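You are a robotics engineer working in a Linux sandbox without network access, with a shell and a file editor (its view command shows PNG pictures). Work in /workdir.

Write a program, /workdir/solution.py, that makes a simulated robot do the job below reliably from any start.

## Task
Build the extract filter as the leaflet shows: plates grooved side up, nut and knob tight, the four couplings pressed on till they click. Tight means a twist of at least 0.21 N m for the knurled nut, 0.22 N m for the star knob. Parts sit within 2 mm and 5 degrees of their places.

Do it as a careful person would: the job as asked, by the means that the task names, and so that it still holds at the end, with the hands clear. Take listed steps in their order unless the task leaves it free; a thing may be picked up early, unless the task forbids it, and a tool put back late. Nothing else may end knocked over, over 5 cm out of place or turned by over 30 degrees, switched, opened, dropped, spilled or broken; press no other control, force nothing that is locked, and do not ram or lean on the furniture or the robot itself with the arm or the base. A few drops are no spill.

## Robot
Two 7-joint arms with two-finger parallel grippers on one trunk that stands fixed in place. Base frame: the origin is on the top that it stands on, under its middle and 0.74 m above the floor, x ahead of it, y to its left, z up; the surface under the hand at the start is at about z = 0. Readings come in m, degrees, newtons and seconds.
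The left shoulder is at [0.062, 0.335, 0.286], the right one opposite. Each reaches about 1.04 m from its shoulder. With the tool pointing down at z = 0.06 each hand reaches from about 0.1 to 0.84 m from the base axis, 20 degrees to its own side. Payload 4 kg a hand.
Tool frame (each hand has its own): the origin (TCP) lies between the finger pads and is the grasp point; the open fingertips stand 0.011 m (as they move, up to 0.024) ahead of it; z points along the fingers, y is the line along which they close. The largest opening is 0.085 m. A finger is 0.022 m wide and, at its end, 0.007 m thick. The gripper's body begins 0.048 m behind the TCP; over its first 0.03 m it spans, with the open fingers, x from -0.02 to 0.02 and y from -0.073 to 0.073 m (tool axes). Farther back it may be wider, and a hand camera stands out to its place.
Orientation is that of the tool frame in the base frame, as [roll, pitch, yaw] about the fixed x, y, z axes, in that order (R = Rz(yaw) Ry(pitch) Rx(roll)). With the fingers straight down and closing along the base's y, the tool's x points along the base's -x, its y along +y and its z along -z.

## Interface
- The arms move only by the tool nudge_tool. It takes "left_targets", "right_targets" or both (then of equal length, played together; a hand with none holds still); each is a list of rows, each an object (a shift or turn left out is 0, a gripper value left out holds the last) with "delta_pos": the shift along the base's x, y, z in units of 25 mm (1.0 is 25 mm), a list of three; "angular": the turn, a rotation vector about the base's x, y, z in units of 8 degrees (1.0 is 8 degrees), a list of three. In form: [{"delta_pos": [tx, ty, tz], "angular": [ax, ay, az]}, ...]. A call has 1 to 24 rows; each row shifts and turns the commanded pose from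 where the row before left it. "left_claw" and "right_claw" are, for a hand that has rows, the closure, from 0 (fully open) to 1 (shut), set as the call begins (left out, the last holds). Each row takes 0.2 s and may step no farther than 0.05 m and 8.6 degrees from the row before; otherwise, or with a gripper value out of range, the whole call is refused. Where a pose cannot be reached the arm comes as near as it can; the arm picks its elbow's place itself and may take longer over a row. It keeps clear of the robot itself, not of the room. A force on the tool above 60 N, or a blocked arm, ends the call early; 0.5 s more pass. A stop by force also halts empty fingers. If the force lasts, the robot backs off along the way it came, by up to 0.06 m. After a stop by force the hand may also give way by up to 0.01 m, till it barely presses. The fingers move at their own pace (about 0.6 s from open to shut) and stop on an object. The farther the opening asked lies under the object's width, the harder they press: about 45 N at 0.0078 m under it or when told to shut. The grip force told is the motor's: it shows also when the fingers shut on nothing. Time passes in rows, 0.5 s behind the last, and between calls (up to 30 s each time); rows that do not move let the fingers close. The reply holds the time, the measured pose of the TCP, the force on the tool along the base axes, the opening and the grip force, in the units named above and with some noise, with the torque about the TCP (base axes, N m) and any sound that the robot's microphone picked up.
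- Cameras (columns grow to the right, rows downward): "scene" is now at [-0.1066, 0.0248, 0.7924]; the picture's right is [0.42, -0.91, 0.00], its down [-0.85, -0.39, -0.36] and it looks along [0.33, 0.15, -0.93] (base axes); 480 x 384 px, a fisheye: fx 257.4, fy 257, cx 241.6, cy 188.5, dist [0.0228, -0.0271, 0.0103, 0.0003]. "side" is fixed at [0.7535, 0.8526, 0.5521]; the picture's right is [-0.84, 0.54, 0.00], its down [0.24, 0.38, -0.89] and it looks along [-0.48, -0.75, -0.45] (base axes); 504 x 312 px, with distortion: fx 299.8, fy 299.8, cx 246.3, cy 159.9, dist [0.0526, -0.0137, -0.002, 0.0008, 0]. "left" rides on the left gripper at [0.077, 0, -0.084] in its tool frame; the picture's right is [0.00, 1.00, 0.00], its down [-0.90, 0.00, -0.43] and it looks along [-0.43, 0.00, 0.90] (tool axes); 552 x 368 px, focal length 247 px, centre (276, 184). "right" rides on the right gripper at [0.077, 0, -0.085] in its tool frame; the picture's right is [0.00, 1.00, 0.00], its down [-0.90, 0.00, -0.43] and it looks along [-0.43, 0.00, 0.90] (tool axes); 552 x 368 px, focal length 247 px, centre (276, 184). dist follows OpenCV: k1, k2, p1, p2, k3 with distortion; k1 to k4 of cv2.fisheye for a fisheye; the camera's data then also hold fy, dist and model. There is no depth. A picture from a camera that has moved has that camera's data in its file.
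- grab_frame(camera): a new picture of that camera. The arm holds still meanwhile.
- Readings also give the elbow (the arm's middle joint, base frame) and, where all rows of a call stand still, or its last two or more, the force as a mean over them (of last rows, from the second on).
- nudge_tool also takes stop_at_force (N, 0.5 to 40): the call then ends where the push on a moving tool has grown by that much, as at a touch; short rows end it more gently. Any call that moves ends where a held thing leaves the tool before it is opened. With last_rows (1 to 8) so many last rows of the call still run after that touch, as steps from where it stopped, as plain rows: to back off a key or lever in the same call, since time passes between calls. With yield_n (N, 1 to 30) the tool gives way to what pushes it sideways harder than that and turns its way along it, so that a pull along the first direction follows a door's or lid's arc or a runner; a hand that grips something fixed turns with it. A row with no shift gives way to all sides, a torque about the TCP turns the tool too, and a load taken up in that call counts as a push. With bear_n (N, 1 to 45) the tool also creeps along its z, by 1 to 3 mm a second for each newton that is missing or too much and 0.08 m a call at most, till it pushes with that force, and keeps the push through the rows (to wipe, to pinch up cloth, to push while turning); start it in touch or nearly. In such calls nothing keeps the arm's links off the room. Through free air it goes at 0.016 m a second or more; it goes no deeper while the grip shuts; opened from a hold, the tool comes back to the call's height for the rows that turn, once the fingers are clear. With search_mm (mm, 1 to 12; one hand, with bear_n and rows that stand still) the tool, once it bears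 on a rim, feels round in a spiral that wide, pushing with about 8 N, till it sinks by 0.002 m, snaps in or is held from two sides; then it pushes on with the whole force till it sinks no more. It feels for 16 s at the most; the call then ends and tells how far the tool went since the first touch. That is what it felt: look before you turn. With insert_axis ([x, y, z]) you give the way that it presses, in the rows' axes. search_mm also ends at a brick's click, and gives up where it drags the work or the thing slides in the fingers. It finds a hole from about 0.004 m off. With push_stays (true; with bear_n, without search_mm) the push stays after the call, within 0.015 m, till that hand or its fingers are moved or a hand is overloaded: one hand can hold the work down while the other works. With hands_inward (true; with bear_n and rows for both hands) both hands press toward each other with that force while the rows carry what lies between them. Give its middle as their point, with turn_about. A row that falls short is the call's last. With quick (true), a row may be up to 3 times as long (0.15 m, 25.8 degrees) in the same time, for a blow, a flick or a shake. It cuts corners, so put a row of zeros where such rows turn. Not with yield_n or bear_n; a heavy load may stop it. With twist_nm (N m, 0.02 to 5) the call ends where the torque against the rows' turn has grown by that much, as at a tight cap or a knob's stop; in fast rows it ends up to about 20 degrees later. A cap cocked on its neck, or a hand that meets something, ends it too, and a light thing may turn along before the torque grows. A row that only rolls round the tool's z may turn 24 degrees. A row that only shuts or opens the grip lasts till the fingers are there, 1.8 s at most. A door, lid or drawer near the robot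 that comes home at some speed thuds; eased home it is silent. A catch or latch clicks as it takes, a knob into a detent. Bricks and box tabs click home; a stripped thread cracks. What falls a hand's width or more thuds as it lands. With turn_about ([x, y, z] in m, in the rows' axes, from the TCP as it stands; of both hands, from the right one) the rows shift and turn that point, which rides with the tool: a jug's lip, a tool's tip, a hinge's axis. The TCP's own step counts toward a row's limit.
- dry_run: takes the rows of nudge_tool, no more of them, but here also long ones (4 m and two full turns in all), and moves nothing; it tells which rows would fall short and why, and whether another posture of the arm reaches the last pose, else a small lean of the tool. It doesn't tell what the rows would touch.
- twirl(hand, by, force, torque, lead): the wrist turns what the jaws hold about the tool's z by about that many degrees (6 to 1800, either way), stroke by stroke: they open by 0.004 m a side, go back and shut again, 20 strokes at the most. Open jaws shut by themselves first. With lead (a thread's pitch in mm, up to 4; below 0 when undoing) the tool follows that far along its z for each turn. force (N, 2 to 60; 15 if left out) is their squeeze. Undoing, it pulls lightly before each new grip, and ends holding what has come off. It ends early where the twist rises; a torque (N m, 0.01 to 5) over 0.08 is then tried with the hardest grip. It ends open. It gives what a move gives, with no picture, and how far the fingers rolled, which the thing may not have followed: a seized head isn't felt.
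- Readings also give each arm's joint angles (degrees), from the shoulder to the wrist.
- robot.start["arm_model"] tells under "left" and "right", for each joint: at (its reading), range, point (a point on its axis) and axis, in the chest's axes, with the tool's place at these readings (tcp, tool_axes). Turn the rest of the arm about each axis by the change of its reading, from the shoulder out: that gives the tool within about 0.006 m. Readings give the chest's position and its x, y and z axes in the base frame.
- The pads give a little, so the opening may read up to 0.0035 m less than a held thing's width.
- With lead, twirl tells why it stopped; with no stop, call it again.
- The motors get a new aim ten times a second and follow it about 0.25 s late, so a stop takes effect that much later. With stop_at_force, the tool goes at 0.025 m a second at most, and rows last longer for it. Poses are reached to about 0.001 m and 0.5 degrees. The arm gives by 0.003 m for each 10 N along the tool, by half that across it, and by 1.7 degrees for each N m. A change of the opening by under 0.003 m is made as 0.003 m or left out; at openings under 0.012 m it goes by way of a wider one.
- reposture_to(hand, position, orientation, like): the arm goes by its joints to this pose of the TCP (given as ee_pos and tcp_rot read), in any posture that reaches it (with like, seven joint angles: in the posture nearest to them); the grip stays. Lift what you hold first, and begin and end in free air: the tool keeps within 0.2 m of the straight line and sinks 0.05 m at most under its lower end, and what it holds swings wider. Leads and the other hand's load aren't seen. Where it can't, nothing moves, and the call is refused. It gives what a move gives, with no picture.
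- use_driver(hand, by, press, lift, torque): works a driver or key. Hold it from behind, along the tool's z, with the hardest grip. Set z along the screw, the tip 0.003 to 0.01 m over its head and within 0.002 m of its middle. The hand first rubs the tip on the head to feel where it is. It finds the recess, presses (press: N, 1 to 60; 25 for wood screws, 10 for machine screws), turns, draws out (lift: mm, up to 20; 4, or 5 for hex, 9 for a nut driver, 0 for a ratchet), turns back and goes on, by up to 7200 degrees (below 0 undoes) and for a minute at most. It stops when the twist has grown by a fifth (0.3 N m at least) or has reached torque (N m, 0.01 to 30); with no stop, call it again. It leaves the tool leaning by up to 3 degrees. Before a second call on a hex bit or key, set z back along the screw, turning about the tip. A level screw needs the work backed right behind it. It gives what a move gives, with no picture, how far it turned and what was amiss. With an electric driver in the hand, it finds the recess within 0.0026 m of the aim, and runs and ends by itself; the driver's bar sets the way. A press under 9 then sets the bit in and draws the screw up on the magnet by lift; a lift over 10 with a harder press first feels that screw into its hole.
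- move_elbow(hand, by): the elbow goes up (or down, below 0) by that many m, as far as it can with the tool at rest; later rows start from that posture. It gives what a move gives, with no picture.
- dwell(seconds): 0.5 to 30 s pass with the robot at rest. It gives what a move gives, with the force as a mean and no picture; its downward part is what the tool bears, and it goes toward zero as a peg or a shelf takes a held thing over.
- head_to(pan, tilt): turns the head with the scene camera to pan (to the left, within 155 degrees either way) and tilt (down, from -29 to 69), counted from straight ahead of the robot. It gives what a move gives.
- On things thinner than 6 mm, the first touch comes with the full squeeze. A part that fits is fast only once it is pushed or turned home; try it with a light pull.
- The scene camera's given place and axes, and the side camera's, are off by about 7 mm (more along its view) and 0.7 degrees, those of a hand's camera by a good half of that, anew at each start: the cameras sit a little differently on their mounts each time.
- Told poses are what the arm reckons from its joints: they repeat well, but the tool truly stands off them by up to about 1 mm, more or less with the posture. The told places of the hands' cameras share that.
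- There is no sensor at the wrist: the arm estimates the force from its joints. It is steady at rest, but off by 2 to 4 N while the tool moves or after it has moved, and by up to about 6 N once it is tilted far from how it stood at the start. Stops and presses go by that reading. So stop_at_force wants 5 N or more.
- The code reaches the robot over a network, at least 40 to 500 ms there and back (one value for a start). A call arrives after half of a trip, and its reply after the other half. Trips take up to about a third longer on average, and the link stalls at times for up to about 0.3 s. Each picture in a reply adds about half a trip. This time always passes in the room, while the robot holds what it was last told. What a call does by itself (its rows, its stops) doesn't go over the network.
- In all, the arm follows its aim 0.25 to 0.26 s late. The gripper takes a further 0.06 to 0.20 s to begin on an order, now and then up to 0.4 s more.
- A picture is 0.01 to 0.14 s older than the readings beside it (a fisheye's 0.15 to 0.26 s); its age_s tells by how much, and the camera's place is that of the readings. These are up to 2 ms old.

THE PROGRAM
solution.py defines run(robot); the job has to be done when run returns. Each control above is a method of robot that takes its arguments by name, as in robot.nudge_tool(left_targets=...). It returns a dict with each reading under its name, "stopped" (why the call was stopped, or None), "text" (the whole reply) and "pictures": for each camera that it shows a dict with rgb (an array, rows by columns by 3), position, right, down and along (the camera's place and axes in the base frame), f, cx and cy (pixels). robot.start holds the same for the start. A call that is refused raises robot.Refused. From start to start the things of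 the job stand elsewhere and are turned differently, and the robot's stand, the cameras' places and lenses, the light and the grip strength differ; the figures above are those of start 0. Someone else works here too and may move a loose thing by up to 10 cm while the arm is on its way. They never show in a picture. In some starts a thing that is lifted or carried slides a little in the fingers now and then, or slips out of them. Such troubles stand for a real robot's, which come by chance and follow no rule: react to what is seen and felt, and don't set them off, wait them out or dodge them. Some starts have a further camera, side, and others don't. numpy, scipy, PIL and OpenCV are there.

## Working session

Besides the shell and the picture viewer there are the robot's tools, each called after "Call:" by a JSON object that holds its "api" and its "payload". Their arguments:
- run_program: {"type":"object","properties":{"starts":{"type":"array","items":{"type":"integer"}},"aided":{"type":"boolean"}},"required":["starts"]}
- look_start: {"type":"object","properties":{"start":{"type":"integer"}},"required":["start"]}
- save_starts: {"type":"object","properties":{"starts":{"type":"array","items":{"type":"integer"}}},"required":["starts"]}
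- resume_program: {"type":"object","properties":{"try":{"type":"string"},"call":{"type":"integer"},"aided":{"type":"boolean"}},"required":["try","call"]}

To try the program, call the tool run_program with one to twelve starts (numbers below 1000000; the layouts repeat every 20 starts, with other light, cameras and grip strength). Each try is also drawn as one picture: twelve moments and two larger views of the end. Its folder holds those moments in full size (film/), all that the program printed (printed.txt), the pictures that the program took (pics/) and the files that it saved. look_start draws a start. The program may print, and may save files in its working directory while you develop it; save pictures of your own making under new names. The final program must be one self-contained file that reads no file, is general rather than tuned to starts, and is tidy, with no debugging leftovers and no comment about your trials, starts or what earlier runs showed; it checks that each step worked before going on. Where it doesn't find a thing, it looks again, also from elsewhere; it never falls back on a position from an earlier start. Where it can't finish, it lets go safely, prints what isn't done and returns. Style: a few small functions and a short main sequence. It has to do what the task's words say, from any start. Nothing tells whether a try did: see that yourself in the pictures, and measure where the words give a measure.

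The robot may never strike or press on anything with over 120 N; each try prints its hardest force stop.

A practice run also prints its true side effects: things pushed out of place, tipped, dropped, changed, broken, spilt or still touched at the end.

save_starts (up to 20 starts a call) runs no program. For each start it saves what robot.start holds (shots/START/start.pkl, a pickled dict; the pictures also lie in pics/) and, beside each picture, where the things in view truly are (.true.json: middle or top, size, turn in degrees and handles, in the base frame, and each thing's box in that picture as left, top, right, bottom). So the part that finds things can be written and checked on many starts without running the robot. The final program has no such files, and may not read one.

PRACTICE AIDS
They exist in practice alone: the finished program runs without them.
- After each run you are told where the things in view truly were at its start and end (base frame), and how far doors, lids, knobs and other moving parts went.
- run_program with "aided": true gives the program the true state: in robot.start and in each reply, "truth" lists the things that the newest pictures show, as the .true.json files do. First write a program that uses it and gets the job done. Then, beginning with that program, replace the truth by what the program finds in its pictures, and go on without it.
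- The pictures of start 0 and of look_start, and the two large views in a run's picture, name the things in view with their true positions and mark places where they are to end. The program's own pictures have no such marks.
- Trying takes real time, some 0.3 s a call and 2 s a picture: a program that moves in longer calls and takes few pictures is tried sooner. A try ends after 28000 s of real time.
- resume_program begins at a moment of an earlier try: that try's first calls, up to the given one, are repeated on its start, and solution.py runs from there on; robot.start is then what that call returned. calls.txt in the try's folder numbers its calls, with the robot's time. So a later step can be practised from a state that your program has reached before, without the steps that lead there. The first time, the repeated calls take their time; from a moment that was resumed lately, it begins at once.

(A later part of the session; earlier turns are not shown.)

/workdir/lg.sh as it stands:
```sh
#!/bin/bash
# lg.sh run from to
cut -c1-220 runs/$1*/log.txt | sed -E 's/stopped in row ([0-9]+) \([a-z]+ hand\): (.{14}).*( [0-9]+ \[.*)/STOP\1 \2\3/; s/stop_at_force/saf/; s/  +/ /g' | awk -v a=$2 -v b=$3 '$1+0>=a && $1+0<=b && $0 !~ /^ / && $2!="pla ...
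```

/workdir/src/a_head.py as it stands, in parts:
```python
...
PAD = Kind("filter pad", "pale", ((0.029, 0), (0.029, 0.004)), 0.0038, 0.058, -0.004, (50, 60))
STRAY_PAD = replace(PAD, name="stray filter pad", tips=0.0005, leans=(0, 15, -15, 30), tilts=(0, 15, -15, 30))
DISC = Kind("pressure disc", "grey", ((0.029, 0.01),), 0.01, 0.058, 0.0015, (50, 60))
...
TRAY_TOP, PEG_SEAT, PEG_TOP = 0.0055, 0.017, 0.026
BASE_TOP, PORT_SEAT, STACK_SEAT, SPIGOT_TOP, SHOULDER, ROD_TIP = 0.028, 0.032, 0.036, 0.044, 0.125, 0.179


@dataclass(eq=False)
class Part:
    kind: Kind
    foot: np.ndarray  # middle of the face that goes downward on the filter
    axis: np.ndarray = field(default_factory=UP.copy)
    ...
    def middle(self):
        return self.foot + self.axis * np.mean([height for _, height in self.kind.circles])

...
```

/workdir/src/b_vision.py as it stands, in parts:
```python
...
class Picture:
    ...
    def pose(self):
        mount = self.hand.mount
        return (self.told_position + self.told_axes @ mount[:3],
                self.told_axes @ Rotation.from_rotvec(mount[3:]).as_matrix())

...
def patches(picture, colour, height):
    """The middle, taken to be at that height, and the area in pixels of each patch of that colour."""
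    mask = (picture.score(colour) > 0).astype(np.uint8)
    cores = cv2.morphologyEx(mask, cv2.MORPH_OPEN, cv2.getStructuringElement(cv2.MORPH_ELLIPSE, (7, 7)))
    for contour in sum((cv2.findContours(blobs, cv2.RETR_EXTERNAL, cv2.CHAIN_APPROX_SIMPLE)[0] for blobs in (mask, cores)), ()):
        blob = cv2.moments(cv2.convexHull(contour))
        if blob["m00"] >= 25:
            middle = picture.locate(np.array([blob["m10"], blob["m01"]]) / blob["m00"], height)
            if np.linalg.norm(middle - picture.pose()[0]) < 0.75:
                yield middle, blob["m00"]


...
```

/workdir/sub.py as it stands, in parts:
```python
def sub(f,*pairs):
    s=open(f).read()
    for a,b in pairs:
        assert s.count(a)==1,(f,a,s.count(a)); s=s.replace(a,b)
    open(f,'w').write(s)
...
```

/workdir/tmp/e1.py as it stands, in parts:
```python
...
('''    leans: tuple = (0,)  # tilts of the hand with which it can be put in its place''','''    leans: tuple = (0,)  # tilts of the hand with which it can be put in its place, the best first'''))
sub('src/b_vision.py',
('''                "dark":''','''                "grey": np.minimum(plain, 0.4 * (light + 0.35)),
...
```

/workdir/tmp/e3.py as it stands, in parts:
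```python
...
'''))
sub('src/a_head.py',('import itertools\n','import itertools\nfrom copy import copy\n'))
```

```bash
cd /workdir; cat src/e_steps.py; cat dev/padtest.py; cat dev/log.py; cat build.sh
```

```text
# ---------------------------------------------------------------- taking parts up and setting them down

EASY, OUT_OF_REACH, GAPE = 3, -12, 0.012


def lean_of(part, axes):
    """The hand's tilt once the part, taken in this attitude, stands upright."""
    x, _, z = part.axis @ axes
    return round(np.degrees(np.arctan2(x, -z)))


def grip_position(part, axes):
    """The TCP that puts the lowest corner of the fingertips at the part's grip."""
    corner = part.foot + part.kind.tips * part.axis
    if not part.upright():
        corner[2] = max(corner[2] - 0.009, part.bottom() + 0.002)
    return corner - axes @ [-0.011 * np.clip(axes[2, 0] / 0.25, -1, 1), 0, tip_reach(part.kind.width)]


def placing(table, hand, seated, lean):
    """Ease and attitude of the best way to hold a part in its seat at that lean."""
    boxes = table.boxes(hand, seated)
    ways = [(hand.ease(grip_position(seated, axes), axes, seated.kind.width + GAPE, boxes), axes)
            for axes in (facing(yaw, lean) for yaw in range(-180, 180, 10))]
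    return max(ways, key=lambda way: way[0] + 15 * (way[0] > 5) * np.allclose(way[1], hand.rod_axes))


def taking(table, parts, ease_after=None):
    """Ease, hand, part and attitude of the best way to take one of these parts, given the ease of each hand's leans."""
    ways = []
    for hand, part in itertools.product(table.hands, parts):
        boxes = table.boxes(hand, part)
        for yaw, tilt in itertools.product(part.kind.yaws, part.kind.tilts):
            axes = facing(yaw + bearing(part.axis), tilt)
            after = ease_after(hand, lean_of(part, axes)) if ease_after else (20 if part.kind in KIT else 14) - abs(tilt) / 5
            if after > 0:
                ease = hand.ease(grip_position(part, axes), axes, part.kind.width + GAPE, boxes)
                across = max(0, -hand.mirror * part.foot[1] - 0.1)
                failures = sum(other is hand and angle_between(axes, tried) < 25 for other, tried in table.failed)
                ways.append((min(ease, after) + 0.05 * ease - 20 * across - 5 * failures, hand, part, axes))
    return max(ways, key=lambda way: way[0], default=(-np.inf,) * 4)


def grip(hand, kind):
    """Closes the fingers on a part; on a soft one only as far as it takes to feel it."""
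    for overlap in (0.0012, 0.0018, 0.0024) if kind.soft else (0.01,):
        hand.open(kind.width - overlap)
        if 1 < hand.squeeze < (10 if kind.soft else np.inf) and not hand.reply["stopped"]:
            return
        hand.open(kind.width + GAPE)
    raise Setback(f"the fingers got no hold on the {kind.name}")


def take(table, hand, part, axes):
    """Looks at the part from above, takes it and lifts it."""
    kind = part.kind
    table.failed.append((hand, axes))
    hand.open(kind.width + GAPE)
    table.go(hand, grip_position(part, axes) + 0.07 * UP, axes)
    picture = hand.look()
    seen = fit(picture, part, 0.008)
    if seen.match < 0.45:
        seen = part
        require(is_there(picture, part), f"the {kind.name} is not where it was")
    elif kind.lies:
        seen = fit(picture, laid_out(picture, kind, seen.middle()))
        axes = turn("Z", bearing(seen.axis) - bearing(part.axis)) @ axes
    position = grip_position(seen, axes)
    if hand.move(position + 0.03 * UP, axes, stop_at_force=TOUCH):
        hand.move(position, axes, stop_at_force=TOUCH)
    require(np.linalg.norm(hand.position - position) < 0.003, f"the hand did not get down to the {kind.name}")
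    require(is_there(hand.look(), seen), f"the {kind.name} has moved")
    grip(hand, kind)
    table.loose = [other for other in table.loose if apart(other, part) > 0.005]
    hand.hold(seen)
    hand.load.axis[1] = round(hand.load.axis[1])  # the fingers square and centre it
    hand.load.foot[1] = -kind.tips * hand.load.axis[1]
    hand.taken_with = axes
    hand.check_grip()
    hand.rise(0.04)
    table.failed.pop()


def let_go(hand):
    kind, hand.load = hand.load.kind, None
    hand.open(kind.width + GAPE)
    hand.rise(0.06)


def set_down(table, hand, ease_after=None):
    """Puts the held part on a free spot, if asked on the one where it is then taken best."""
    spots = np.array([[x, y, 0, 0] for x in np.arange(0.2, 0.46, 0.04) for y in np.arange(-0.4, 0.41, 0.04)])
    room = distances(table.boxes(hand), spots).min(axis=1) + 0.1 * hand.mirror * spots[:, 1]
    ways = []
    for place, yaw in itertools.product(spots[np.argsort(-room)[:30:3], :3], range(0, 360, 30)):
        axes = turn("Z", yaw) @ hand.taken_with
        part = hand.load.turned(axes)
        position = place - at_height(part.middle(), part.bottom())
        part = replace(part.moved(position), kind=KINDS[part.kind.name])
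        ease = min(hand.ease(position, axes, part.kind.width + GAPE, table.boxes(hand)),
                   2000 * (distances(table.boxes(hand), np.array([[*place, part.radius()]])).min() - 0.01))
        if ease > 0 and ease_after and (yaw % 90 == 0 or not part.upright()):
            ease = np.clip(taking(table, [part], ease_after)[0], -20, ease) + 100
        ways.append((ease, position, axes, part))
    _, position, axes, part = max(ways, key=lambda way: way[0])
    table.go(hand, position + 0.04 * UP, axes)
    hand.move(position, stop_at_force=TOUCH)
    let_go(hand)
    table.loose.append(part)


def taking_anyhow(table, parts):
    """The best way to take one of these parts only to move it."""
    return taking(table, parts + [replace(part, kind=replace(part.kind, **grip))
                                  for part in parts if part.kind.lies for grip in (BY_BARB, BY_ENDS)])


def make_room(table):
    """Moves aside the parts that the growing filter would hem in."""
    later = copy(table)
    later.loose = [Part(kind, port_seat(table, table.rod, kind)) for kind in (GAUGE, CAP)]
    later.fixed = table.fixed + bell_boxes(table)
    for part in list(table.loose):
        if np.linalg.norm(part.foot - table.rod) < 0.15 and taking_anyhow(later, [part])[0] < EASY + 2:
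            ease, hand, *way = taking_anyhow(table, [part])
            if ease > 0:
                take(table, hand, *way)
                set_down(table, hand, lambda _, lean: 20 * (lean in part.kind.leans))


def fetch(table, seated):
    """Takes up a part in a grip that suits its seat, moving it first if it lies awkwardly; gives the hand."""
    kind = seated.kind
    eases = {(hand, lean): placing(table, hand, seated, lean)[0] for hand in table.hands for lean in kind.leans}

    def ease_after(hand, lean):
        return min(eases.get((hand, lean), 0), 12 if lean == kind.leans[0] or kind.lies else 7)

    for _ in range(3):
        parts = [part for part in table.loose if part.kind is kind]
        require(parts, f"no {kind.name} is to be seen")
        direct = taking(table, parts, ease_after)
        anyhow = direct if direct[0] > EASY or kind is PAD else taking_anyhow(table, parts)
        require(anyhow[0] > OUT_OF_REACH, f"the {kind.name} is out of reach")
        if direct[0] > min(EASY, anyhow[0] - 3):
            take(table, *direct[1:])
            return direct[1]
        take(table, *anyhow[1:])
        set_down(table, anyhow[1], ease_after)
    raise Setback(f"there is no room to take the {kind.name}")


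# ---------------------------------------------------------------- fitting them

def line_up(table, hand, seat, height):
    """Brings the held part upright over its seat, going by how the camera shows it in the fingers."""
    kind = hand.load.kind
    axes = placing(table, hand, Part(kind, seat), min(kind.leans, key=lambda lean: abs(lean - lean_of(hand.load, np.eye(3)))))[1]
    table.go(hand, at_height(seat, height + 0.02) - axes @ hand.load.foot, axes)
    seen = fit(hand.look(), hand.held(), 0.006, level=False)
    if seen.match > 0.35:
        hand.hold(seen)
    hand.move(at_height(seat, height + 0.012) - axes @ hand.load.foot, axes)


def lower(hand, seat, ledges):
    """Lowers the held part over the rod, slowly past each ledge, and feels for the hole where it catches."""
    stages = [stage for ledge in ledges for stage in ((ledge + 0.008, 0.045), (ledge + 0.005, 0.002),
                                                      (ledge + 0.002, 0.002), (ledge - 0.004, 0.001))]
    for height, step in stages + [(seat[2], 0.045)] * 2:
        if hand.held().foot[2] > height + 0.0015 and not hand.carry(at_height(seat, height), step):
            if hand.held().foot[2] > seat[2] + 0.002:
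                hand.feel(8)
                seat = at_height(hand.held().foot, seat[2])
    return hand.held().foot[2] < seat[2] + 0.004


def bring_to_rod(table, kind, height):
    """Fetches a part and lines it up over the rod; gives the hand and the seat."""
    hand = fetch(table, Part(kind, at_height(table.rod, height)))
    seat = at_height(hand.rod, height - min(0, kind.tips - 0.001))
    line_up(table, hand, seat, ROD_TIP)
    return hand, seat


def slide_on(table, kind, height, ledges):
    hand, seat = bring_to_rod(table, kind, height)
    require(lower(hand, seat, ledges), f"the {kind.name} did not go down to its place")
    return hand


def push_down(hand, disc):
    """Follows a disc down the rod with the fingertips, till they feel it in its seat."""
    hand.load = None
    hand.open(0.07)
    hand.rise(0.025)
    hand.open(0.04)
    position = grip_position(replace(disc, kind=replace(disc.kind, width=0.04, tips=disc.kind.height)), hand.axes)
    hand.move(position + 0.005 * UP, stop_at_force=TOUCH)
    hand.move(position - 0.008 * UP, step=0.001, stop_at_force=TOUCH)
    seated = abs(hand.position[2] - position[2]) < 0.0028
    hand.move(at_height(hand.position, ROD_TIP))
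    require(seated, f"the {disc.kind.name} is not in its seat")


def stack(table, kind):
    height = STACK_SEAT + sum(done.height for done in KIT[:len(KIT) - len(table.to_do)])
    table.fixed.append(box(table.rod, height, kind.width / 2))
    if kind is PAD and all(part.kind is not PAD for part in table.loose):
        let_go(slide_on(table, STRAY_PAD, SHOULDER - 0.009, (SHOULDER,)))  # any deeper, the rod would meet the palm
        return
    hand, seat = bring_to_rod(table, kind, height + 0.001)
    with suppress(Setback):  # a disc that leaves the fingers now stays on the rod
        if lower(hand, seat, (SHOULDER,)):
            let_go(hand)
            return
    require(not hand.load or hand.held().foot[2] < SHOULDER - 0.006, f"the {kind.name} did not pass the rod's shoulder")
    push_down(hand, Part(kind, at_height(seat, height)))


def tighten(hand):
    """Screws the held part down till the twist rises."""
    kind, start, turned = hand.load.kind, hand.position, 0
    hand.load = None
    for _ in range(6):
        hand.read(hand.robot.twirl(hand=hand.side, by=1080, lead=1, torque=0.34))
        turned += hand.reply.get("fingers rolled", 0)
        if hand.reply["stopped"]:
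            break
        hand.move(at_height(hand.position, start[2] - min(0.004, turned / 500000)), stop_at_force=TOUCH)
    tight = "twist" in str(hand.reply["stopped"]) and turned > 360
    hand.rise(0.08)
    require(tight, f"the {kind.name} did not get tight")


def screw_nut(table, kind):
    tighten(slide_on(table, kind, SHOULDER - 0.004, (SHOULDER,)))


def bell_boxes(table):
    return [box(table.rod, 0.15, BELL.circles[0][0]), box(table.rod, 0.2, 0.02)]


def set_bell(table, kind):
    let_go(slide_on(table, kind, BASE_TOP, ()))
    table.fixed += bell_boxes(table)


def set_washer(table, kind):
    height = BASE_TOP + BELL.height
    hand = slide_on(table, kind, height + 0.001, (ROD_TIP,))
    let_go(hand)
    require(fit(hand.look(), Part(kind, at_height(hand.rod, height)), 0.008).match > 0.3, "the washer is not on the bell")


def screw_knob(table, kind):
    tighten(slide_on(table, kind, ROD_TIP - 0.002, ()))


def port_seat(table, rod, kind):
    return at_height(rod + PORTS[kind] * table.along, PORT_SEAT)


def click_home(table, hand, seated):
    """Presses on a coupling's top with the shut fingertips, a little harder each time; tells whether it clicked."""
    top = Part(FINGERTIPS, seated.foot + seated.kind.height * UP)
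    _, axes = max((placing(table, hand, top, lean) for lean in (0, 15, -15, 30)), key=lambda way: min(way[0], 8))
    position = grip_position(top, axes)
    hand.open(0)
    table.go(hand, position + 0.04 * UP, axes)
    hand.move(position + 0.012 * UP, axes, stop_at_force=TOUCH)
    for _ in range(16):
        if "snap" in hand.sounds or hand.force[2] > 50 or hand.position[2] < position[2] - 0.006:
            break
        shift = at_height((position - hand.position) / 3, -0.003)
        hand.play([{"delta_pos": list(shift / 3 / 0.025)}] * 3)
    hand.rise(0.07)
    return "snap" in hand.sounds


def press_on(table, kind):
    """Sets a coupling on its spigot and presses it till it clicks."""
    hand = fetch(table, Part(kind, port_seat(table, table.rod, kind)))
    seated = Part(kind, port_seat(table, hand.rod, kind))
    line_up(table, hand, seated.foot, SPIGOT_TOP)
    hand.sounds = ""
    hand.carry(at_height(seated.foot, SPIGOT_TOP + 0.003))
    hand.carry(seated.foot + 0.004 * UP, 0.002)
    for _ in range(2):
        if hand.held().foot[2] > SPIGOT_TOP - 0.004:
            hand.feel(10)
    require(hand.held().foot[2] < SPIGOT_TOP - 0.002, f"the {kind.name} did not go onto its spigot")
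    let_go(hand)
    table.fixed.append(part_box(seated))
    require("snap" in hand.sounds or any(click_home(table, hand, seated) for _ in range(3)), f"the {kind.name} did not click")


STEPS = {**dict.fromkeys(STACK, stack), NUT: screw_nut, BELL: set_bell, WASHER: set_washer, KNOB: screw_knob,
         **dict.fromkeys(PORTS, press_on)}


def clear_hands(table):
    """Sets down whatever a hand still holds and parks both."""
    for hand in table.hands:
        if not hand.load:
            hand.open(hand.opening + GAPE)
        if hand.position[2] < 0.3:
            hand.move(hand.position + 0.08 * UP, stop_at_force=20)
        table.park(hand)
        if hand.load:
            set_down(table, hand)
            table.park(hand)
        hand.open(WIDEST)


def look_again(table):
    """Looks at the table anew and lays a disc flat that has fallen askew."""
    disc = table.survey()
    if disc:
        ease, hand, *way = taking(table, [disc])
        require(ease > OUT_OF_REACH, f"the fallen {disc.kind.name} is out of reach")
        take(table, hand, *way)
        set_down(table, hand)
        table.survey()


def persist(table, step, *arguments):
    """Does a step; after a setback it looks at the table anew and begins again. Tells whether it was done."""
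    table.failed = []
    for attempt in range(8):
        try:
            if attempt:
                clear_hands(table)
                if table.along is not None and step is not clear_hands:
                    look_again(table)
            step(table, *arguments)
            return True
        except (Setback, table.hands[0].robot.Refused) as setback:
            print("Setback:", setback)
    return False


def run(robot):
    table = Table(robot)
    if persist(table, Table.get_bearings):
        persist(table, make_room)
        while table.to_do and persist(table, STEPS[table.to_do[0]], table.to_do[0]):
            table.to_do.pop(0)
    persist(table, clear_hands)
    if table.to_do:
        print("Not fitted:", ", ".join(kind.name for kind in table.to_do))
_KMAX = 10; _KINDS = {PAD.name}
def _main(robot):
    table = Table(robot); _persist(table, Table.get_bearings); out = open('flat.txt', 'w')
    try:
        _, hand, *way = taking(table, [p for p in table.loose if p.kind is PAD]); take(table, hand, *way); set_down(table, hand)
        part = replace(table.loose.pop(), kind=STRAY_PAD); part.foot[2] = 0
        for tilt in (15, 30, -15, 40, 0):
            ease, hand, _, axes = taking(table, [replace(part, kind=replace(STRAY_PAD, tilts=(tilt,)))], lambda h, l: 20)
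            if ease < 2: continue
            hand.open(.07); table.go(hand, grip_position(part, axes) + 0.07 * UP, axes)
            for dz in (0, .0007, -.0007, 0):
                hand.open(.07); hand.move(grip_position(part, axes) + 0.04 * UP, axes, stop_at_force=TOUCH)
                part = fit(hand.look(), part, 0.02); require(part.match > .45, 'lost'); p = grip_position(part, axes) + dz * UP
                hand.move(p, axes, stop_at_force=TOUCH); e = (hand.position - p)[2] * 1000; hand.open(.048); s = '%.0f/%.0f' % (hand.opening * 1000, hand.squeeze)
                hand.rise(.02); hand.play([STILL] * 10); print(tilt, '%.1f' % (dz * 1000 + e), s, '%.0f/%.0f' % (hand.opening * 1000, hand.squeeze), file=out, flush=True)
                hand.move(p + .002 * UP, stop_at_force=TOUCH)
            hand.open(.07); hand.rise(.08)
        table.loose.append(part)
    except Setback as e: print('SETBACK', e, file=out, flush=True)
    while table.to_do[0] is not NUT:
        persist(table, STEPS[table.to_do[0]], table.to_do[0]); table.to_do.pop(0)
    persist(table, clear_hands)
_run = _main


# ---- development logging
np.set_printoptions(suppress=True, precision=4, linewidth=200)
import time as _time
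_LOG = open('log.txt', 'w'); _N = [0]; _QUIET = False
def _log(*a): print(_N[0], *a, file=_LOG, flush=True)
def _wrap(owner, name, show):
    f = getattr(owner, name) if not isinstance(owner, dict) else owner[name]
    def g(*a, **k):
        r = f(*a, **k)
        try: _log(name, *show(r, *a, **k))
        except Exception as e: _log(name, 'LOGERR', e)
        return r
    owner.__setitem__(name, g) if isinstance(owner, dict) else setattr(owner, name, g)
def _yt(ax): return 'yaw %d tilt %d' % (bearing(ax[:, 1]) - 90, np.degrees(np.arctan2(ax[2, 0], -ax[2, 2])))
def _st(h):
    r = h.reply; s = h.side
    return [s[0], r['time_s'], h.position, _yt(h.axes), 'F', r[s + '_contact_force'], 'op', h.opening, r[s + '_finger_force'], ('foot %s' % h.held().foot) if h.load else '', str(r['stopped'] or '')[:60], r.get('heard', '')]
_wrap(Hand, 'play', lambda r, h, rows, **k: _st(h) + [len(rows), list(k)])
_wrap(Hand, 'reposture', lambda r, h, *a: _st(h) + [h.joints])
_wrap(Hand, 'travel', lambda r, h, p, ax, b: [h.joints, h.posture(p, ax)[0].round()])
_G = globals()
_wrap(_G, 'taking', lambda r, t, parts, e=None: [round(r[0], 1)] + ([r[1].side, r[2].kind.name, r[2].foot, _yt(r[3])] if np.isfinite(r[0]) else []))
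_wrap(_G, 'placing', lambda r, t, h, s, l: [h.side, round(r[0], 1), _yt(r[1])])
_wrap(_G, 'calibrate', lambda r, h, *a: [h.side, h.mount[:3] * 1000, np.degrees(h.mount[3:]), bearing(r)])
_wrap(Table, 'sight_rod', lambda r, t, h, p: [h.side, h.rod])
_wrap(_G, 'gather', lambda r, *a: ['\n   %s %s %d %.2f' % (p.kind.name, p.foot, bearing(p.axis), p.match) for p in r])
_wrap(Table, 'take_stock', lambda r, t, p: ['rod', t.rod, 'edge %.3f' % (t.furniture[0][1] + .5), 'leaflet', np.array(t.furniture[2])[:4]])
_wrap(_G, 'find_fallen', lambda r, *a: [r.kind.name, r.foot, r.axis, round(r.match, 2)] if r else ['none'])
_fit = fit
def fit(picture, part, *a, **k):
    import sys
    r = _fit(picture, part, *a, **k); who = sys._getframe(1).f_code.co_name
    if who not in ('spot', 'calibrate', '<listcomp>'):
        _log('fit', who, part.kind.name, r.foot, 'shift mm', ((r.foot - part.foot) * 1000).round(1), 'match %.2f' % r.match)
        im = picture.rgb[:, :, ::-1].copy(); cv2.polylines(im, [(picture.outline(r) * 16).astype('i4')], True, (255, 0, 255), 1, cv2.LINE_AA, 4)
        cv2.imwrite('fit_%03d.jpg' % _N[0], im)
    return r
_run = run
def run(robot):
    class Counting:
        def __getattr__(s, n):
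            f = getattr(robot, n)
            if n in ('start', 'Refused'): return f
            def g(**k):
                _N[0] += 1; r = f(**k)
                if n == 'twirl': _log('twirl', r.get('fingers rolled'), r['stopped'], r[k['hand'] + '_ee_pos'], r.get('heard', ''))
                return r
            return g
    _print = print
    def p(*a, **k):
        if 'file' not in k: (_QUIET and a[0] == 'Setback:') or _print(_N[0], *a); _print(_N[0], '!!!', *a, file=_LOG, flush=True)
        else: _print(*a, **k)
    _G['print'] = p
    _run(Counting())
_persist = persist
def persist(table, step, *a):
    ok = _persist(table, step, *a)
    if not ok: print('SKIPPED', a[0].name if a else step.__name__)
    return ok or bool(a)
#!/bin/bash
# build.sh [dev tails...]
cat src/*.py "$@" > solution.py && python3 -c "import ast;ast.parse(open('solution.py').read())" && python3 -m pyflakes solution.py 2>/dev/null; wc -l solution.py
```

```bash
cd /workdir; cat runs/030_start59/drops.txt | cut -c1-260; grep -n '!!!' runs/030_start59/log.txt | cut -c1-150 | head -30; cat sh.sh
```

```text
295 STEP green plate ok calls 23
312 DROP filter pad [0.302 0.182 0.113]
342   MOVED filter pad (0.234, -0.161, 0.002) tilt 0 [0.0, 0.004] => []
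342   MOVED outlet plate (0.29, 0.01, 0.041) tilt 0 [0.036, 0.046] => []
342   MOVED filter pad (0.303, 0.181, 0.02) tilt 21 [0.006, 0.035] => []
363 STEP filter pad ok calls 68
389 STEP orange plate ok calls 26
399 DROP filter pad [0.313 0.331 0.057]
420   LEANING [0.313 0.333 0.017] 9
420   MOVED inlet plate (0.29, 0.01, 0.055) tilt 0 [0.05, 0.06] => []
420   MOVED filter pad (0.29, 0.01, 0.048) tilt 0 [0.046, 0.05] => []
461   LEANING [0.302 0.181 0.014] 15
461   MOVED filter pad (0.44, 0.4, 0.002) tilt 0 [0.0, 0.004] => [('stray filter pad', 0, np.float64(1.0))]
481 STEP filter pad ok calls 92
504 STEP green plate ok calls 23
527 STEP filter pad ok calls 23
557 STEP orange plate ok calls 30
583   MOVED outlet plate (0.291, 0.01, 0.069) tilt 0 [0.064, 0.074] => []
583   MOVED filter pad (0.29, 0.01, 0.062) tilt 0 [0.06, 0.064] => []
583   MOVED inlet plate (0.291, 0.01, 0.083) tilt 0 [0.078, 0.088] => []
583   MOVED filter pad (0.29, 0.01, 0.076) tilt 0 [0.074, 0.078] => []
606 STEP filter pad ok calls 49
659   MOVED outlet plate (0.439, 0.4, 0.005) tilt 0 [0.0, 0.01] => [('green plate', 0, np.float64(1.0))]
659   MOVED filter pad (0.29, 0.01, 0.089) tilt 0 [0.087, 0.091] => []
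680 STEP green plate ok calls 74
709   MOVED outlet plate (0.291, 0.01, 0.096) tilt 0 [0.091, 0.101] => []
739   LEANING [0.302 0.181 0.015] 16
751 DROP filter pad [0.323 0.159 0.089]
775   MOVED filter pad (0.353, 0.143, 0.018) tilt 34 [-0.002, 0.038] => []
891 STEP filter pad FAILED calls 211
918 STEP pressure disc ok calls 27
395:312 !!! Setback: test drop filter pad
526:399 !!! Setback: test drop filter pad
770:557 !!! Setback: no stray filter pad is to be seen
867:619 !!! Setback: the left arm found no way to its place
970:687 !!! Setback: the left hand did not reach its place
1014:709 !!! Setback: no stray filter pad is to be seen
1072:751 !!! Setback: test drop filter pad
1118:775 !!! Setback: no stray filter pad is to be seen
1172:807 !!! Setback: no stray filter pad is to be seen
1229:837 !!! Setback: the stray filter pad is not where it was
1283:869 !!! Setback: no stray filter pad is to be seen
1327:891 !!! Setback: no stray filter pad is to be seen
#!/bin/bash
# sh.sh run start from to
./lg.sh $1_start$2 $3 $4 | grep -v ' taking ' | sed -E "s/ play / /; s/yaw (-?[0-9]+) tilt (-?[0-9]+)/\1\/\2/; s/\['[a-z]+_claw'\]/claw/; s/'bear_n', 'search_mm', 'insert_axis'/feel/; s/ \[\]$//" | cut -c1-${W:-150}; echo
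```

```bash
cd /workdir; W=170 ./sh.sh 030 59 751 840 | grep -v -E '^\s+(red|blue|gauge|drain|star|sealing|bell|knurled|pressure)' | head -90; ls runs/030_start59/ runs/030_start59/film | head -40
```

```text
751 r 1375.3 [0.3932 0.0831 0.1034] -111/0 F [-0.4, -0.1, 0.3] op 0.0484 0.1 1 claw
751 !!! Setback: test drop filter pad
752 l 1376.1 [0.3398 0.5596 0.4 ] 89/11 F [0.4, 1.1, -1.1] op 0.0832 0.0 1 claw
753 l 1377.0 [0.3398 0.5596 0.4 ] 89/11 F [0.4, 1.0, -1.1] op 0.0832 0.1 1 claw
754 r 1378.0 [0.3932 0.0831 0.1033] -111/0 F [-0.3, -0.1, 0.3] op 0.0605 0.0 1 claw
755 r 1381.8 [0.3934 0.083 0.1839] -111/0 F [-1.0, -0.1, -0.5] op 0.0605 0.1 2 ['saf']
756 r 1385.5 [ 0.3189 -0.2984 0.2851] -102/0 F [-0.1, -1.5, 1.0] op 0.0605 0.0 14
757 r 1388.9 [ 0.3401 -0.56 0.3997] -90/11 F [-0.4, -0.7, -0.5] op 0.0605 0.0 14
757 travel [-29.9 12.7 21.8 76.8 -11.9 100.7 140.1] [-46. 13. -0. 76. -8. 100. 136.]
758 r 1389.9 [ 0.3401 -0.5599 0.3997] -90/11 F [-0.5, -0.7, -0.5] op 0.0852 0.0 1 claw
759 l 1394.2 [0.3313 0.5076 0.3824] -269/13 F [-1.3, 1.2, -0.6] op 0.0832 0.2 14
760 l 1395.4 [0.3606 0.5199 0.3796] 89/12 F [-1.0, 1.2, 0.5] op 0.0832 0.1 3
760 travel [ 7.9 17. 66.7 83.6 -21.9 99.8 147.6] [-40. 11. 0. 82. -9. 95. 130.]
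762 l 1399.8 [0.3832 0.3399 0.3793] -269/12 F [-0.5, 0.4, -0.5] op 0.0832 0.0 14
763 l 1401.1 [0.3803 0.3195 0.38 ] 89/12 F [-0.9, 2.2, -0.7] op 0.0832 0.2 3
763 travel [ 47.5 0.7 59.1 94. -12.4 88.4 102.5] [-10. 2. 0. 93. -12. 88. 100.]
765 l 1404.7 [0.3017 0.1221 0.3799] -269/11 F [0.6, 1.4, 0.8] op 0.0832 0.1 14
766 l 1405.5 [0.3003 0.1203 0.3801] 89/11 F [0.7, 2.0, 0.9] op 0.0832 0.1 1
766 travel [68.4 -6.4 32.8 99.4 -6.1 79.1 55.4] [ 31. -4. 0. 99. -10. 80. 60.]
768 l 1409.2 [0.2014 0.331 0.3907] -269/6 F [-0.9, 0.3, 0.3] op 0.0832 0.1 14
769 l 1412.3 [0.3396 0.561 0.3995] -269/12 F [-1.1, 0.4, -0.1] op 0.0832 0.1 12
769 travel [ 84.4 -42.9 76. 77.8 31.3 108.7 89.7] [-46. 13. 0. 76. -8. 100. 136.]
770 r 1415.1 [ 0.3605 -0.5205 0.3795] -89/12 F [-1.5, 0.8, 0.3] op 0.0852 0.1 11
770 travel [-25.9 11.1 18.4 82.3 -12. 95.8 134.3] [-40. 11. -0. 82. -9. 95. 130.]
772 r 1418.0 [ 0.3793 -0.3195 0.3808] -90/12 F [-0.3, -2.0, -0.1] op 0.0852 0.0 10
772 travel [ -6. 1.1 4.1 93.2 -12.1 87.6 100.8] [-10. 2. -0. 93. -12. 88. 100.]
774 r 1421.2 [ 0.2997 -0.1199 0.3797] -90/11 F [-0.1, -2.1, 0.6] op 0.0852 0.1 12
774 travel [ 12.8 -4.3 -16.8 98.2 -11.4 80. 61.6] [ 31. -4. -0. 99. -10. 80. 60.]
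775 gather 
775 find_fallen none
775 !!! Setback: no stray filter pad is to be seen
776 l 1424.7 [0.3398 0.5607 0.3993] 89/12 F [-1.1, -0.1, -0.2] op 0.0832 0.1 1 claw
777 l 1425.5 [0.3398 0.5606 0.3993] 89/12 F [-1.2, 0.1, -0.1] op 0.0832 0.0 1 claw
778 r 1426.3 [ 0.3001 -0.1201 0.3798] -90/11 F [-0.1, -2.1, 0.7] op 0.0852 0.2 1 claw
779 r 1430.3 [ 0.3016 -0.4657 0.397 ] -89/11 F [0.1, -0.1, -0.6] op 0.0852 0.0 16
780 r 1431.8 [ 0.3405 -0.5593 0.4002] -89/12 F [-0.6, -0.5, 0.1] op 0.0852 0.0 4
780 travel [-12.3 15.3 47.6 77.1 -17.6 103. 147.6] [-46. 13. -0. 76. -8. 100. 136.]
781 r 1432.6 [ 0.3405 -0.5593 0.4002] -89/12 F [-0.7, -0.5, 0.2] op 0.0852 0.1 1 claw
782 l 1436.1 [0.1864 0.4817 0.3924] 88/1 F [-0.4, -0.2, 0.0] op 0.0832 0.0 14
783 l 1439.6 [0.2154 0.4916 0.3807] 89/9 F [-1.8, -0.5, -0.1] op 0.0832 0.0 14
784 l 1441.0 [0.2204 0.5001 0.3807] 89/11 F [-0.5, 0.6, -0.4] op 0.0832 0.1 4
784 travel [ 55.6 -40.6 56.8 99.5 21.8 103.2 89.6] [-56. -4. 0. 98. -7. 96. 146.]
786 l 1445.2 [0.4125 0.4165 0.3799] -269/3 F [0.7, -0.6, -0.1] op 0.0832 0.0 14
787 l 1446.8 [0.4994 0.4494 0.3802] -269/12 F [-1.9, 0.3, -1.7] op 0.0832 0.0 5
787 travel [ 10.4 29.8 61.6 67.1 -35. 105.3 132.5] [-23. 23. 0. 66. -11. 96. 112.]
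789 l 1450.9 [0.4397 0.2193 0.38 ] -269/12 F [-1.8, 1.7, -0.1] op 0.0832 0.0 15
790 l 1451.9 [0.4597 0.1999 0.3801] -269/12 F [-1.6, 1.5, 0.4] op 0.0832 0.1 2
790 travel [ 44. 14.7 47.2 81.4 -22.9 89.1 92.7] [ 9. 13. 0. 80. -12. 86. 81.]
792 l 1455.4 [0.2601 0.2003 0.3804] -269/12 F [0.1, 0.8, 0.2] op 0.0832 0.1 13
792 travel [ 55.5 -17.7 25.1 107.2 -2.9 82.3 58.8] [ 18. -14. 0. 106. -11. 84. 73.]
794 l 1458.0 [0.3592 0.0192 0.3795] 89/11 F [-2.0, 1.8, -0.8] op 0.0832 0.1 9
794 travel [ 56.1 10.2 20.6 83.5 -13.1 80.3 55.7] [39. 10. 0. 83. -9. 79. 52.]
796 l 1461.9 [0.2584 0.3472 0.3917] 89/9 F [-0.9, -0.6, 0.9] op 0.0832 0.0 14
797 l 1464.5 [0.3403 0.5601 0.4003] 89/11 F [0.1, -1.0, -1.0] op 0.0832 0.0 10
797 travel [ 82.7 -27.6 98.7 77.6 16.3 101.4 109. ] [-46. 13. 0. 76. -8. 100. 136.]
798 r 1467.8 [ 0.22 -0.5002 0.3804] -90/11 F [0.6, -0.3, 0.2] op 0.0852 0.0 13
798 travel [ -7.9 -7.3 42.2 99.3 -3. 95.1 139. ] [-56. -4. -0. 98. -7. 96. 146.]
800 r 1471.5 [ 0.5004 -0.4502 0.3805] -89/11 F [-1.9, -0.2, 1.4] op 0.0852 0.0 14
800 travel [ -4.4 23.9 31.1 66.3 -22.1 99.2 121.7] [-23. 23. -0. 66. -11. 96. 112.]
802 r 1474.8 [ 0.4597 -0.1989 0.3794] -89/12 F [0.6, -0.9, 0.3] op 0.0852 0.1 12
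802 travel [ 24.2 12.7 19.7 80.5 -16.3 86.8 85.9] [ 9. 13. -0. 80. -12. 86. 81.]
804 r 1477.5 [ 0.2597 -0.2012 0.38 ] -90/12 F [-0.1, -0.3, 0.0] op 0.0852 0.1 9
804 travel [ 29.6 -15. 8.1 106.7 -9. 83.5 68.9] [ 18. -14. -0. 106. -11. 84. 73.]
806 r 1480.3 [ 0.3607 -0.0189 0.3806] -89/11 F [-1.5, -1.1, 1.2] op 0.0852 0.0 9
806 travel [37.7 10.3 -1.9 82.8 -8.9 79.3 51.7] [39. 10. -0. 83. -9. 79. 52.]
807 gather 
807 find_fallen none
807 !!! Setback: no stray filter pad is to be seen
808 l 1485.3 [0.3402 0.5599 0.4004] 89/11 F [0.2, -1.0, -1.0] op 0.0832 0.0 1 claw
809 l 1486.2 [0.3402 0.5599 0.4004] 89/11 F [0.3, -0.7, -1.1] op 0.0832 0.0 1 claw
810 r 1487.0 [ 0.3606 -0.0196 0.3802] -89/11 F [-1.5, -0.8, 0.8] op 0.0852 0.1 1 claw
811 r 1491.1 [ 0.2924 -0.4153 0.3948] -89/9 F [-0.9, 1.2, 0.9] op 0.0852 0.1 17
812 r 1492.9 [ 0.34 -0.5598 0.4005] -89/11 F [-0.3, -0.6, 0.4] op 0.0852 0.1 6
812 travel [ -5.2 16.9 58.6 77.6 -20.1 103.8 151. ] [-46. 13. -0. 76. -8. 100. 136.]
813 r 1493.8 [ 0.3399 -0.5594 0.4006] -89/11 F [-0.3, -0.6, 0.4] op 0.0852 0.0 1 claw
814 l 1497.3 [0.1498 0.3923 0.3903] 89/0 F [-0.8, 1.9, 0.3] op 0.0832 0.1 14
815 l 1500.7 [0.3615 0.5203 0.38 ] -269/12 F [-1.2, 0.7, -1.3] op 0.0832 0.2 14
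815 travel [ 7.3 16.8 65.7 83.4 -21.7 99.6 146.9] [-40. 11. 0. 82. -9. 95. 130.]
817 l 1504.4 [0.3826 0.3383 0.38 ] -269/13 F [-0.7, 1.7, -1.6] op 0.0832 0.1 14
818 l 1505.6 [0.38 0.3205 0.3807] 89/12 F [-1.2, 1.7, -0.1] op 0.0832 0.1 3
818 travel [ 42.9 0.3 54.2 94.1 -12.2 88.1 102.1] [-10. 2. 0. 93. -12. 88. 100.]
820 l 1509.3 [0.2994 0.1196 0.3802] 89/12 F [-0.9, 1.9, 0.0] op 0.0832 0.1 14
820 travel [64.8 -6.3 29.6 99.5 -6.7 79. 55.8] [ 31. -4. 0. 99. -10. 80. 60.]
822 l 1513.0 [0.2022 0.332 0.3905] 89/6 F [-0.4, -1.5, 0.0] op 0.0832 0.0 14
823 l 1516.0 [0.3402 0.5602 0.3998] 89/12 F [-1.2, 0.0, -0.2] op 0.0832 0.0 12
823 travel [ 84.8 -42.5 76.5 77.6 31.1 108.9 89.8] [-46. 13. 0. 76. -8. 100. 136.]
824 r 1519.5 [ 0.356 -0.5181 0.38 ] -90/12 F [-1.6, -0.2, 1.5] op 0.0852 0.1 14
825 r 1520.3 [ 0.3597 -0.5203 0.3797] -90/12 F [-1.4, -0.1, 1.5] op 0.0852 0.0 1
825 travel [ 2.3 14.4 57.2 83.7 -19.3 98.1 143.7] [-40. 11. -0. 82. -9. 95. 130.]
827 r 1524.0 [ 0.381 -0.3224 0.3804] -89/12 F [0.7, -0.9, -0.1] op 0.0852 0.0 14
runs/030_start59/:
calls.txt
drops.txt
film
film.png
fit_038.jpg
fit_061.jpg
fit_069.jpg
fit_072.jpg
fit_089.jpg
fit_097.jpg
fit_105.jpg
fit_113.jpg
fit_126.jpg
fit_134.jpg
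fit_142.jpg
fit_150.jpg
fit_164.jpg
fit_172.jpg
fit_180.jpg
fit_188.jpg
fit_204.jpg
fit_212.jpg
fit_220.jpg
fit_228.jpg
fit_241.jpg
fit_249.jpg
fit_257.jpg
fit_265.jpg
fit_276.jpg
fit_279.jpg
fit_287.jpg
fit_304.jpg
fit_307.jpg
fit_347.jpg
fit_350.jpg
fit_355.jpg
fit_370.jpg
fit_373.jpg
fit_381.jpg
```

```bash
cd /workdir; W=170 ./sh.sh 030 59 606 622 | head -40; W=170 ./sh.sh 030 59 680 688 | head -20
```

```text
606 l 1109.2 [0.2892 0.0102 0.1964] 40/0 F [-0.3, -1.2, -0.3] op 0.0699 0.1 2
607 l 1110.1 [0.2892 0.0097 0.1962] 40/0 F [-0.4, -1.3, -0.1] op 0.0699 0.1 1 claw
608 l 1113.8 [ 0.3982 -0.0856 0.1735] 65/-5 F [-1.5, 0.5, 1.4] op 0.0699 0.1 14
609 l 1117.2 [ 0.4301 -0.3216 0.1385] -238/36 F [0.0, 0.4, 1.2] op 0.0699 0.1 14
610 l 1120.7 [ 0.3027 -0.3913 0.0917] -229/50 F [0.8, -0.9, -1.0] op 0.0699 0.1 14
611 l 1121.5 [ 0.3026 -0.3933 0.0933] -229/50 F [0.3, -0.3, -1.3] op 0.0699 0.2 1
611 travel [100.7 59.2 36.7 85.4 21.7 -0.4 -63.5] [ 81. 55. 0. 85. 102. 23. -123.]
612 fit take green plate [ 0.3074 -0.3963 0. ] shift mm [0. 2.2 0. ] match 1.00
613 l 1124.0 [ 0.3031 -0.3895 0.0521] -229/50 F [-0.9, -0.2, -0.3] op 0.0699 0.0 1 ['saf']
614 l 1125.8 [ 0.3017 -0.391 0.022 ] -229/50 F [-0.7, 0.7, 1.1] op 0.0699 0.1 1 ['saf']
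615 fit is_there green plate [ 0.3072 -0.3962 -0. ] shift mm [-0.3 0.1 -0. ] match 1.00
616 l 1127.0 [ 0.3018 -0.3908 0.0222] -229/50 F [-0.7, 0.9, 1.6] op 0.058 39.9 1 claw
617 l 1128.0 [ 0.3012 -0.39 0.063 ] -229/50 F [-0.9, -0.5, -1.7] op 0.058 40.7 foot [ 0.3062 -0.396 0.0408] 1
618 l 1130.1 [ 0.3012 -0.3905 0.3295] -230/50 F [-0.8, -0.5, 0.2] op 0.058 39.7 foot [ 0.3061 -0.3965 0.3073] 6
619 !!! Setback: the left arm found no way to its place
620 l 1134.8 [0.47 0.0073 0.3486] -227/27 F [-0.6, -2.1, -0.1] op 0.058 40.4 foot [0.4756 0.0142 0.3268] 19
621 l 1138.8 [0.3672 0.4503 0.386 ] -257/1 F [-0.4, -0.6, -0.1] op 0.058 40.1 foot [0.3651 0.4617 0.3655] 17
622 l 1141.6 [0.3404 0.5598 0.3999] 89/11 F [-1.1, 0.5, 0.0] op 0.058 39.7 foot [0.3405 0.5675 0.3777] 11
622 travel [ -1.8 18.7 65.2 77.7 -22.2 104.8 154.1] [-46. 13. 0. 76. -8. 100. 136.]

680 l 1249.8 [0.2988 0.0139 0.1754] 29/49 F [-0.5, 2.2, -2.5] op 0.0705 0.0 2
681 l 1250.8 [0.2986 0.0136 0.1747] 29/49 F [-0.4, 2.4, -2.7] op 0.0705 0.1 1 claw
682 l 1255.6 [ 0.0231 -0.0724 0.1005] -15/31 F [-0.8, 1.1, -0.4] op 0.0705 0.1 22
683 l 1256.5 [ 0.023 -0.0716 0.1009] -15/31 F [-0.8, 0.2, -0.2] op 0.0705 0.1 2
684 l 1258.3 [ 0.0224 -0.072 0.3308] -15/31 F [-0.8, 0.9, -0.8] op 0.0705 0.0 6
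686 l 1261.1 [ 0.0027 -0.0224 0.165 ] -19/30 F [-0.5, 1.6, 1.1] op 0.0705 0.0 5
686 reposture l 1261.1 [ 0.0027 -0.0224 0.165 ] -19/30 F [-0.5, 1.6, 1.1] op 0.0705 0.0 [ 76.2 27.8 -2. 108. -27.1 63.9 138.2]
687 l 1262.0 [ 0.0026 -0.0225 0.1653] -20/29 F [-0.5, 1.7, 1.1] op 0.0705 0.0 2 ['saf']
687 !!! Setback: the left hand did not reach its place
688 l 1263.0 [ 0.0024 -0.0224 0.1655] -20/30 F [-0.4, 1.7, 1.1] op 0.0832 0.2 1 claw
```

```bash
cd /workdir; grep -n -E '^(6[2-9][0-9]|7[0-4][0-9]) (taking|gather|find_fallen|!!!)' -A4 runs/030_start59/log.txt | grep -v -E ' (play|travel|placing) ' | cut -c1-170 | head -60
```

```text
912:659 gather 
913-   knurled nut [ 0.4207 -0.0055  0.    ] 0 1.00 
914-   gauge [ 0.4114  0.2627 -0.    ] 0 1.00 
915-   drain cap [ 0.0616  0.2075 -0.    ] 0 1.00 
916-   star knob [ 0.1262 -0.4201 -0.    ] 0 1.00 
--
928:659 taking 10.9 left green plate [0.4393 0.4003 0.    ] yaw 80 tilt 49
--
962:680 taking 7.7 left stray filter pad [ 0.0021 -0.0224  0.    ] yaw -19 tilt 30
--
970:687 !!! Setback: the left hand did not reach its place
--
995:709 gather 
996-   star knob [ 0.1267 -0.4187 -0.    ] 0 1.00 
997-   blue tail [0.5676 0.2803 0.011 ] -140 1.00 
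998-   gauge [ 0.4114  0.262  -0.    ] 0 1.00 
999-   knurled nut [ 0.4215 -0.0048  0.    ] 0 1.00 
--
1005:709 find_fallen none
--
1014:709 !!! Setback: no stray filter pad is to be seen
--
1047:739 gather 
1048-   knurled nut [ 0.4208 -0.0056  0.    ] 0 1.00 
1049-   gauge [ 0.4115  0.2628 -0.    ] 0 1.00 
1050-   drain cap [ 0.0613  0.2073 -0.    ] 0 1.00 
1051-   star knob [ 0.1253 -0.419  -0.    ] 0 1.00 
--
1057:739 find_fallen stray filter pad [0.3021 0.1806 0.0147] [0.0273 0.2777 0.9603] 1.41
1058:739 taking 13.2 right filter pad [0.3021 0.1806 0.0147] yaw -95 tilt 0
```

```bash
cd /workdir; cat sub.py; python3 - <<'E'
from sub import *
sub('src/a_head.py', 'tips=0.0005, leans=(0, 15, -15, 30)', 'tips=0, leans=(0, 15, -15, 30)')
sub('src/a_head.py', '''

@dataclass(eq=False)
class Part:''', '''POSTS = np.array([[0, 0], [0.06, 0.33], [0.06, -0.33]])  # where the robot's head and arms stand on the table


@dataclass(eq=False)
class Part:''')
sub('src/b_vision.py', 'if np.linalg.norm(middle - picture.pose()[0]) < 0.75:', 'if np.linalg.norm(middle - picture.pose()[0]) < 0.75 and np.linalg.norm(POSTS - middle[:2], axis=1).min() > 0.06:')
E
grep -n -B3 -A3 POSTS src/a_head.py; cat tmp/t3.py | head -30
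```

```text
def sub(f,*pairs):
    s=open(f).read()
    for a,b in pairs:
        assert s.count(a)==1,(f,a,s.count(a)); s=s.replace(a,b)
    open(f,'w').write(s)
def between(f,a,b,new):
    s=open(f).read(); i=s.index(a); j=s.index(b,i+1) if b else len(s); open(f,'w').write(s[:i]+new+s[j:])
exec(open('tmp/pl.py').read().split("if __name__")[0])
import json
N={GREEN:'outlet plate',ORANGE:'inlet plate',PAD:'filter pad',DISC:'pressure disc',NUT:'knurled nut',BELL:'filter bell',WASHER:'sealing washer',KNOB:'star knob',GAUGE:'pressure gauge',RED_TAIL:'inlet tail'}
for st in list(range(10))+list(range(30,40)):
    PP,log=open_run('%s_start%d'%('021' if st<20 else '022',st)); P=[PP[k] for k in sorted(PP)[:6]]
    g=gather(P,KIT*2); s=''
    for k in list(dict.fromkeys(KIT))+[STRAY_PAD]:
        L=[p for p in g if p.kind is k]; n=KIT.count(k)
        if len(L)!=n: s+=' %s:'%k.name+','.join('%.2f%s'%(p.match,'' if i<n else p.foot[:2].round(2)) for i,p in enumerate(L[max(0,n-1):],max(0,n-1)))
    if s: print(st,s)Traceback (most recent call last):
  File "<stdin>", line 2, in <module>
  File "/workdir/sub.py", line 3, in sub
    for a,b in pairs:
        ^^^
ValueError: too many values to unpack (expected 2)
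```

```bash
cd /workdir; python3 - <<'E'
from sub import *
sub('src/a_head.py', ('tips=0.0005, leans=(0, 15, -15, 30)', 'tips=0, leans=(0, 15, -15, 30)'), ('''ROD_TIP = 0.028, 0.032, 0.036, 0.044, 0.125, 0.179
''', '''ROD_TIP = 0.028, 0.032, 0.036, 0.044, 0.125, 0.179
POSTS = np.array([[0, 0], [0.06, 0.33], [0.06, -0.33]])  # where the robot's head and arms stand on the table
'''))
sub('src/b_vision.py', ('if np.linalg.norm(middle - picture.pose()[0]) < 0.75:', 'if np.linalg.norm(middle - picture.pose()[0]) < 0.75 and np.linalg.norm(POSTS - middle[:2], axis=1).min() > 0.055:'))
E
./build.sh dev/log.py; time python3 tmp/fake.py 30 | tail -5; python3 tmp/t3.py | tail
```

```text
1190 solution.py
30 ok 403 calls 0 log errors
9  knurled nut:1.00,0.96[0.42 0.37]
31  knurled nut:1.00,0.85[0.36 0.54] gauge:1.00,0.59[ 0.17 -0.56] drain cap:1.00,0.79[ 0.58 -0.6 ] stray filter pad:0.62[ 0.47 -0.62]
32  drain cap:1.00,0.69[ 0.58 -0.7 ]
33  knurled nut:1.00,0.77[-0.04  0.56]
34  pressure disc:1.00,0.54[ 0.44 -0.66] knurled nut:1.00,0.58[0.3  0.06] drain cap:1.00,0.73[ 0.53 -0.65]
35  drain cap:1.00,0.54[ 0.35 -0.22]
36  drain cap:1.00,0.58[0.32 0.24]
37  knurled nut:1.00,0.88[0.3  0.42]
38  knurled nut:1.00,0.83[0.5  0.44] drain cap:1.00,0.79[ 0.53 -0.55] stray filter pad:0.52[ 0.13 -0.57]
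39  gauge:1.00,0.71[ 0.42 -0.57] stray filter pad:0.71[ 0.47 -0.62]
real	0m15.110s
user	0m14.391s
sys	0m0.344s
```

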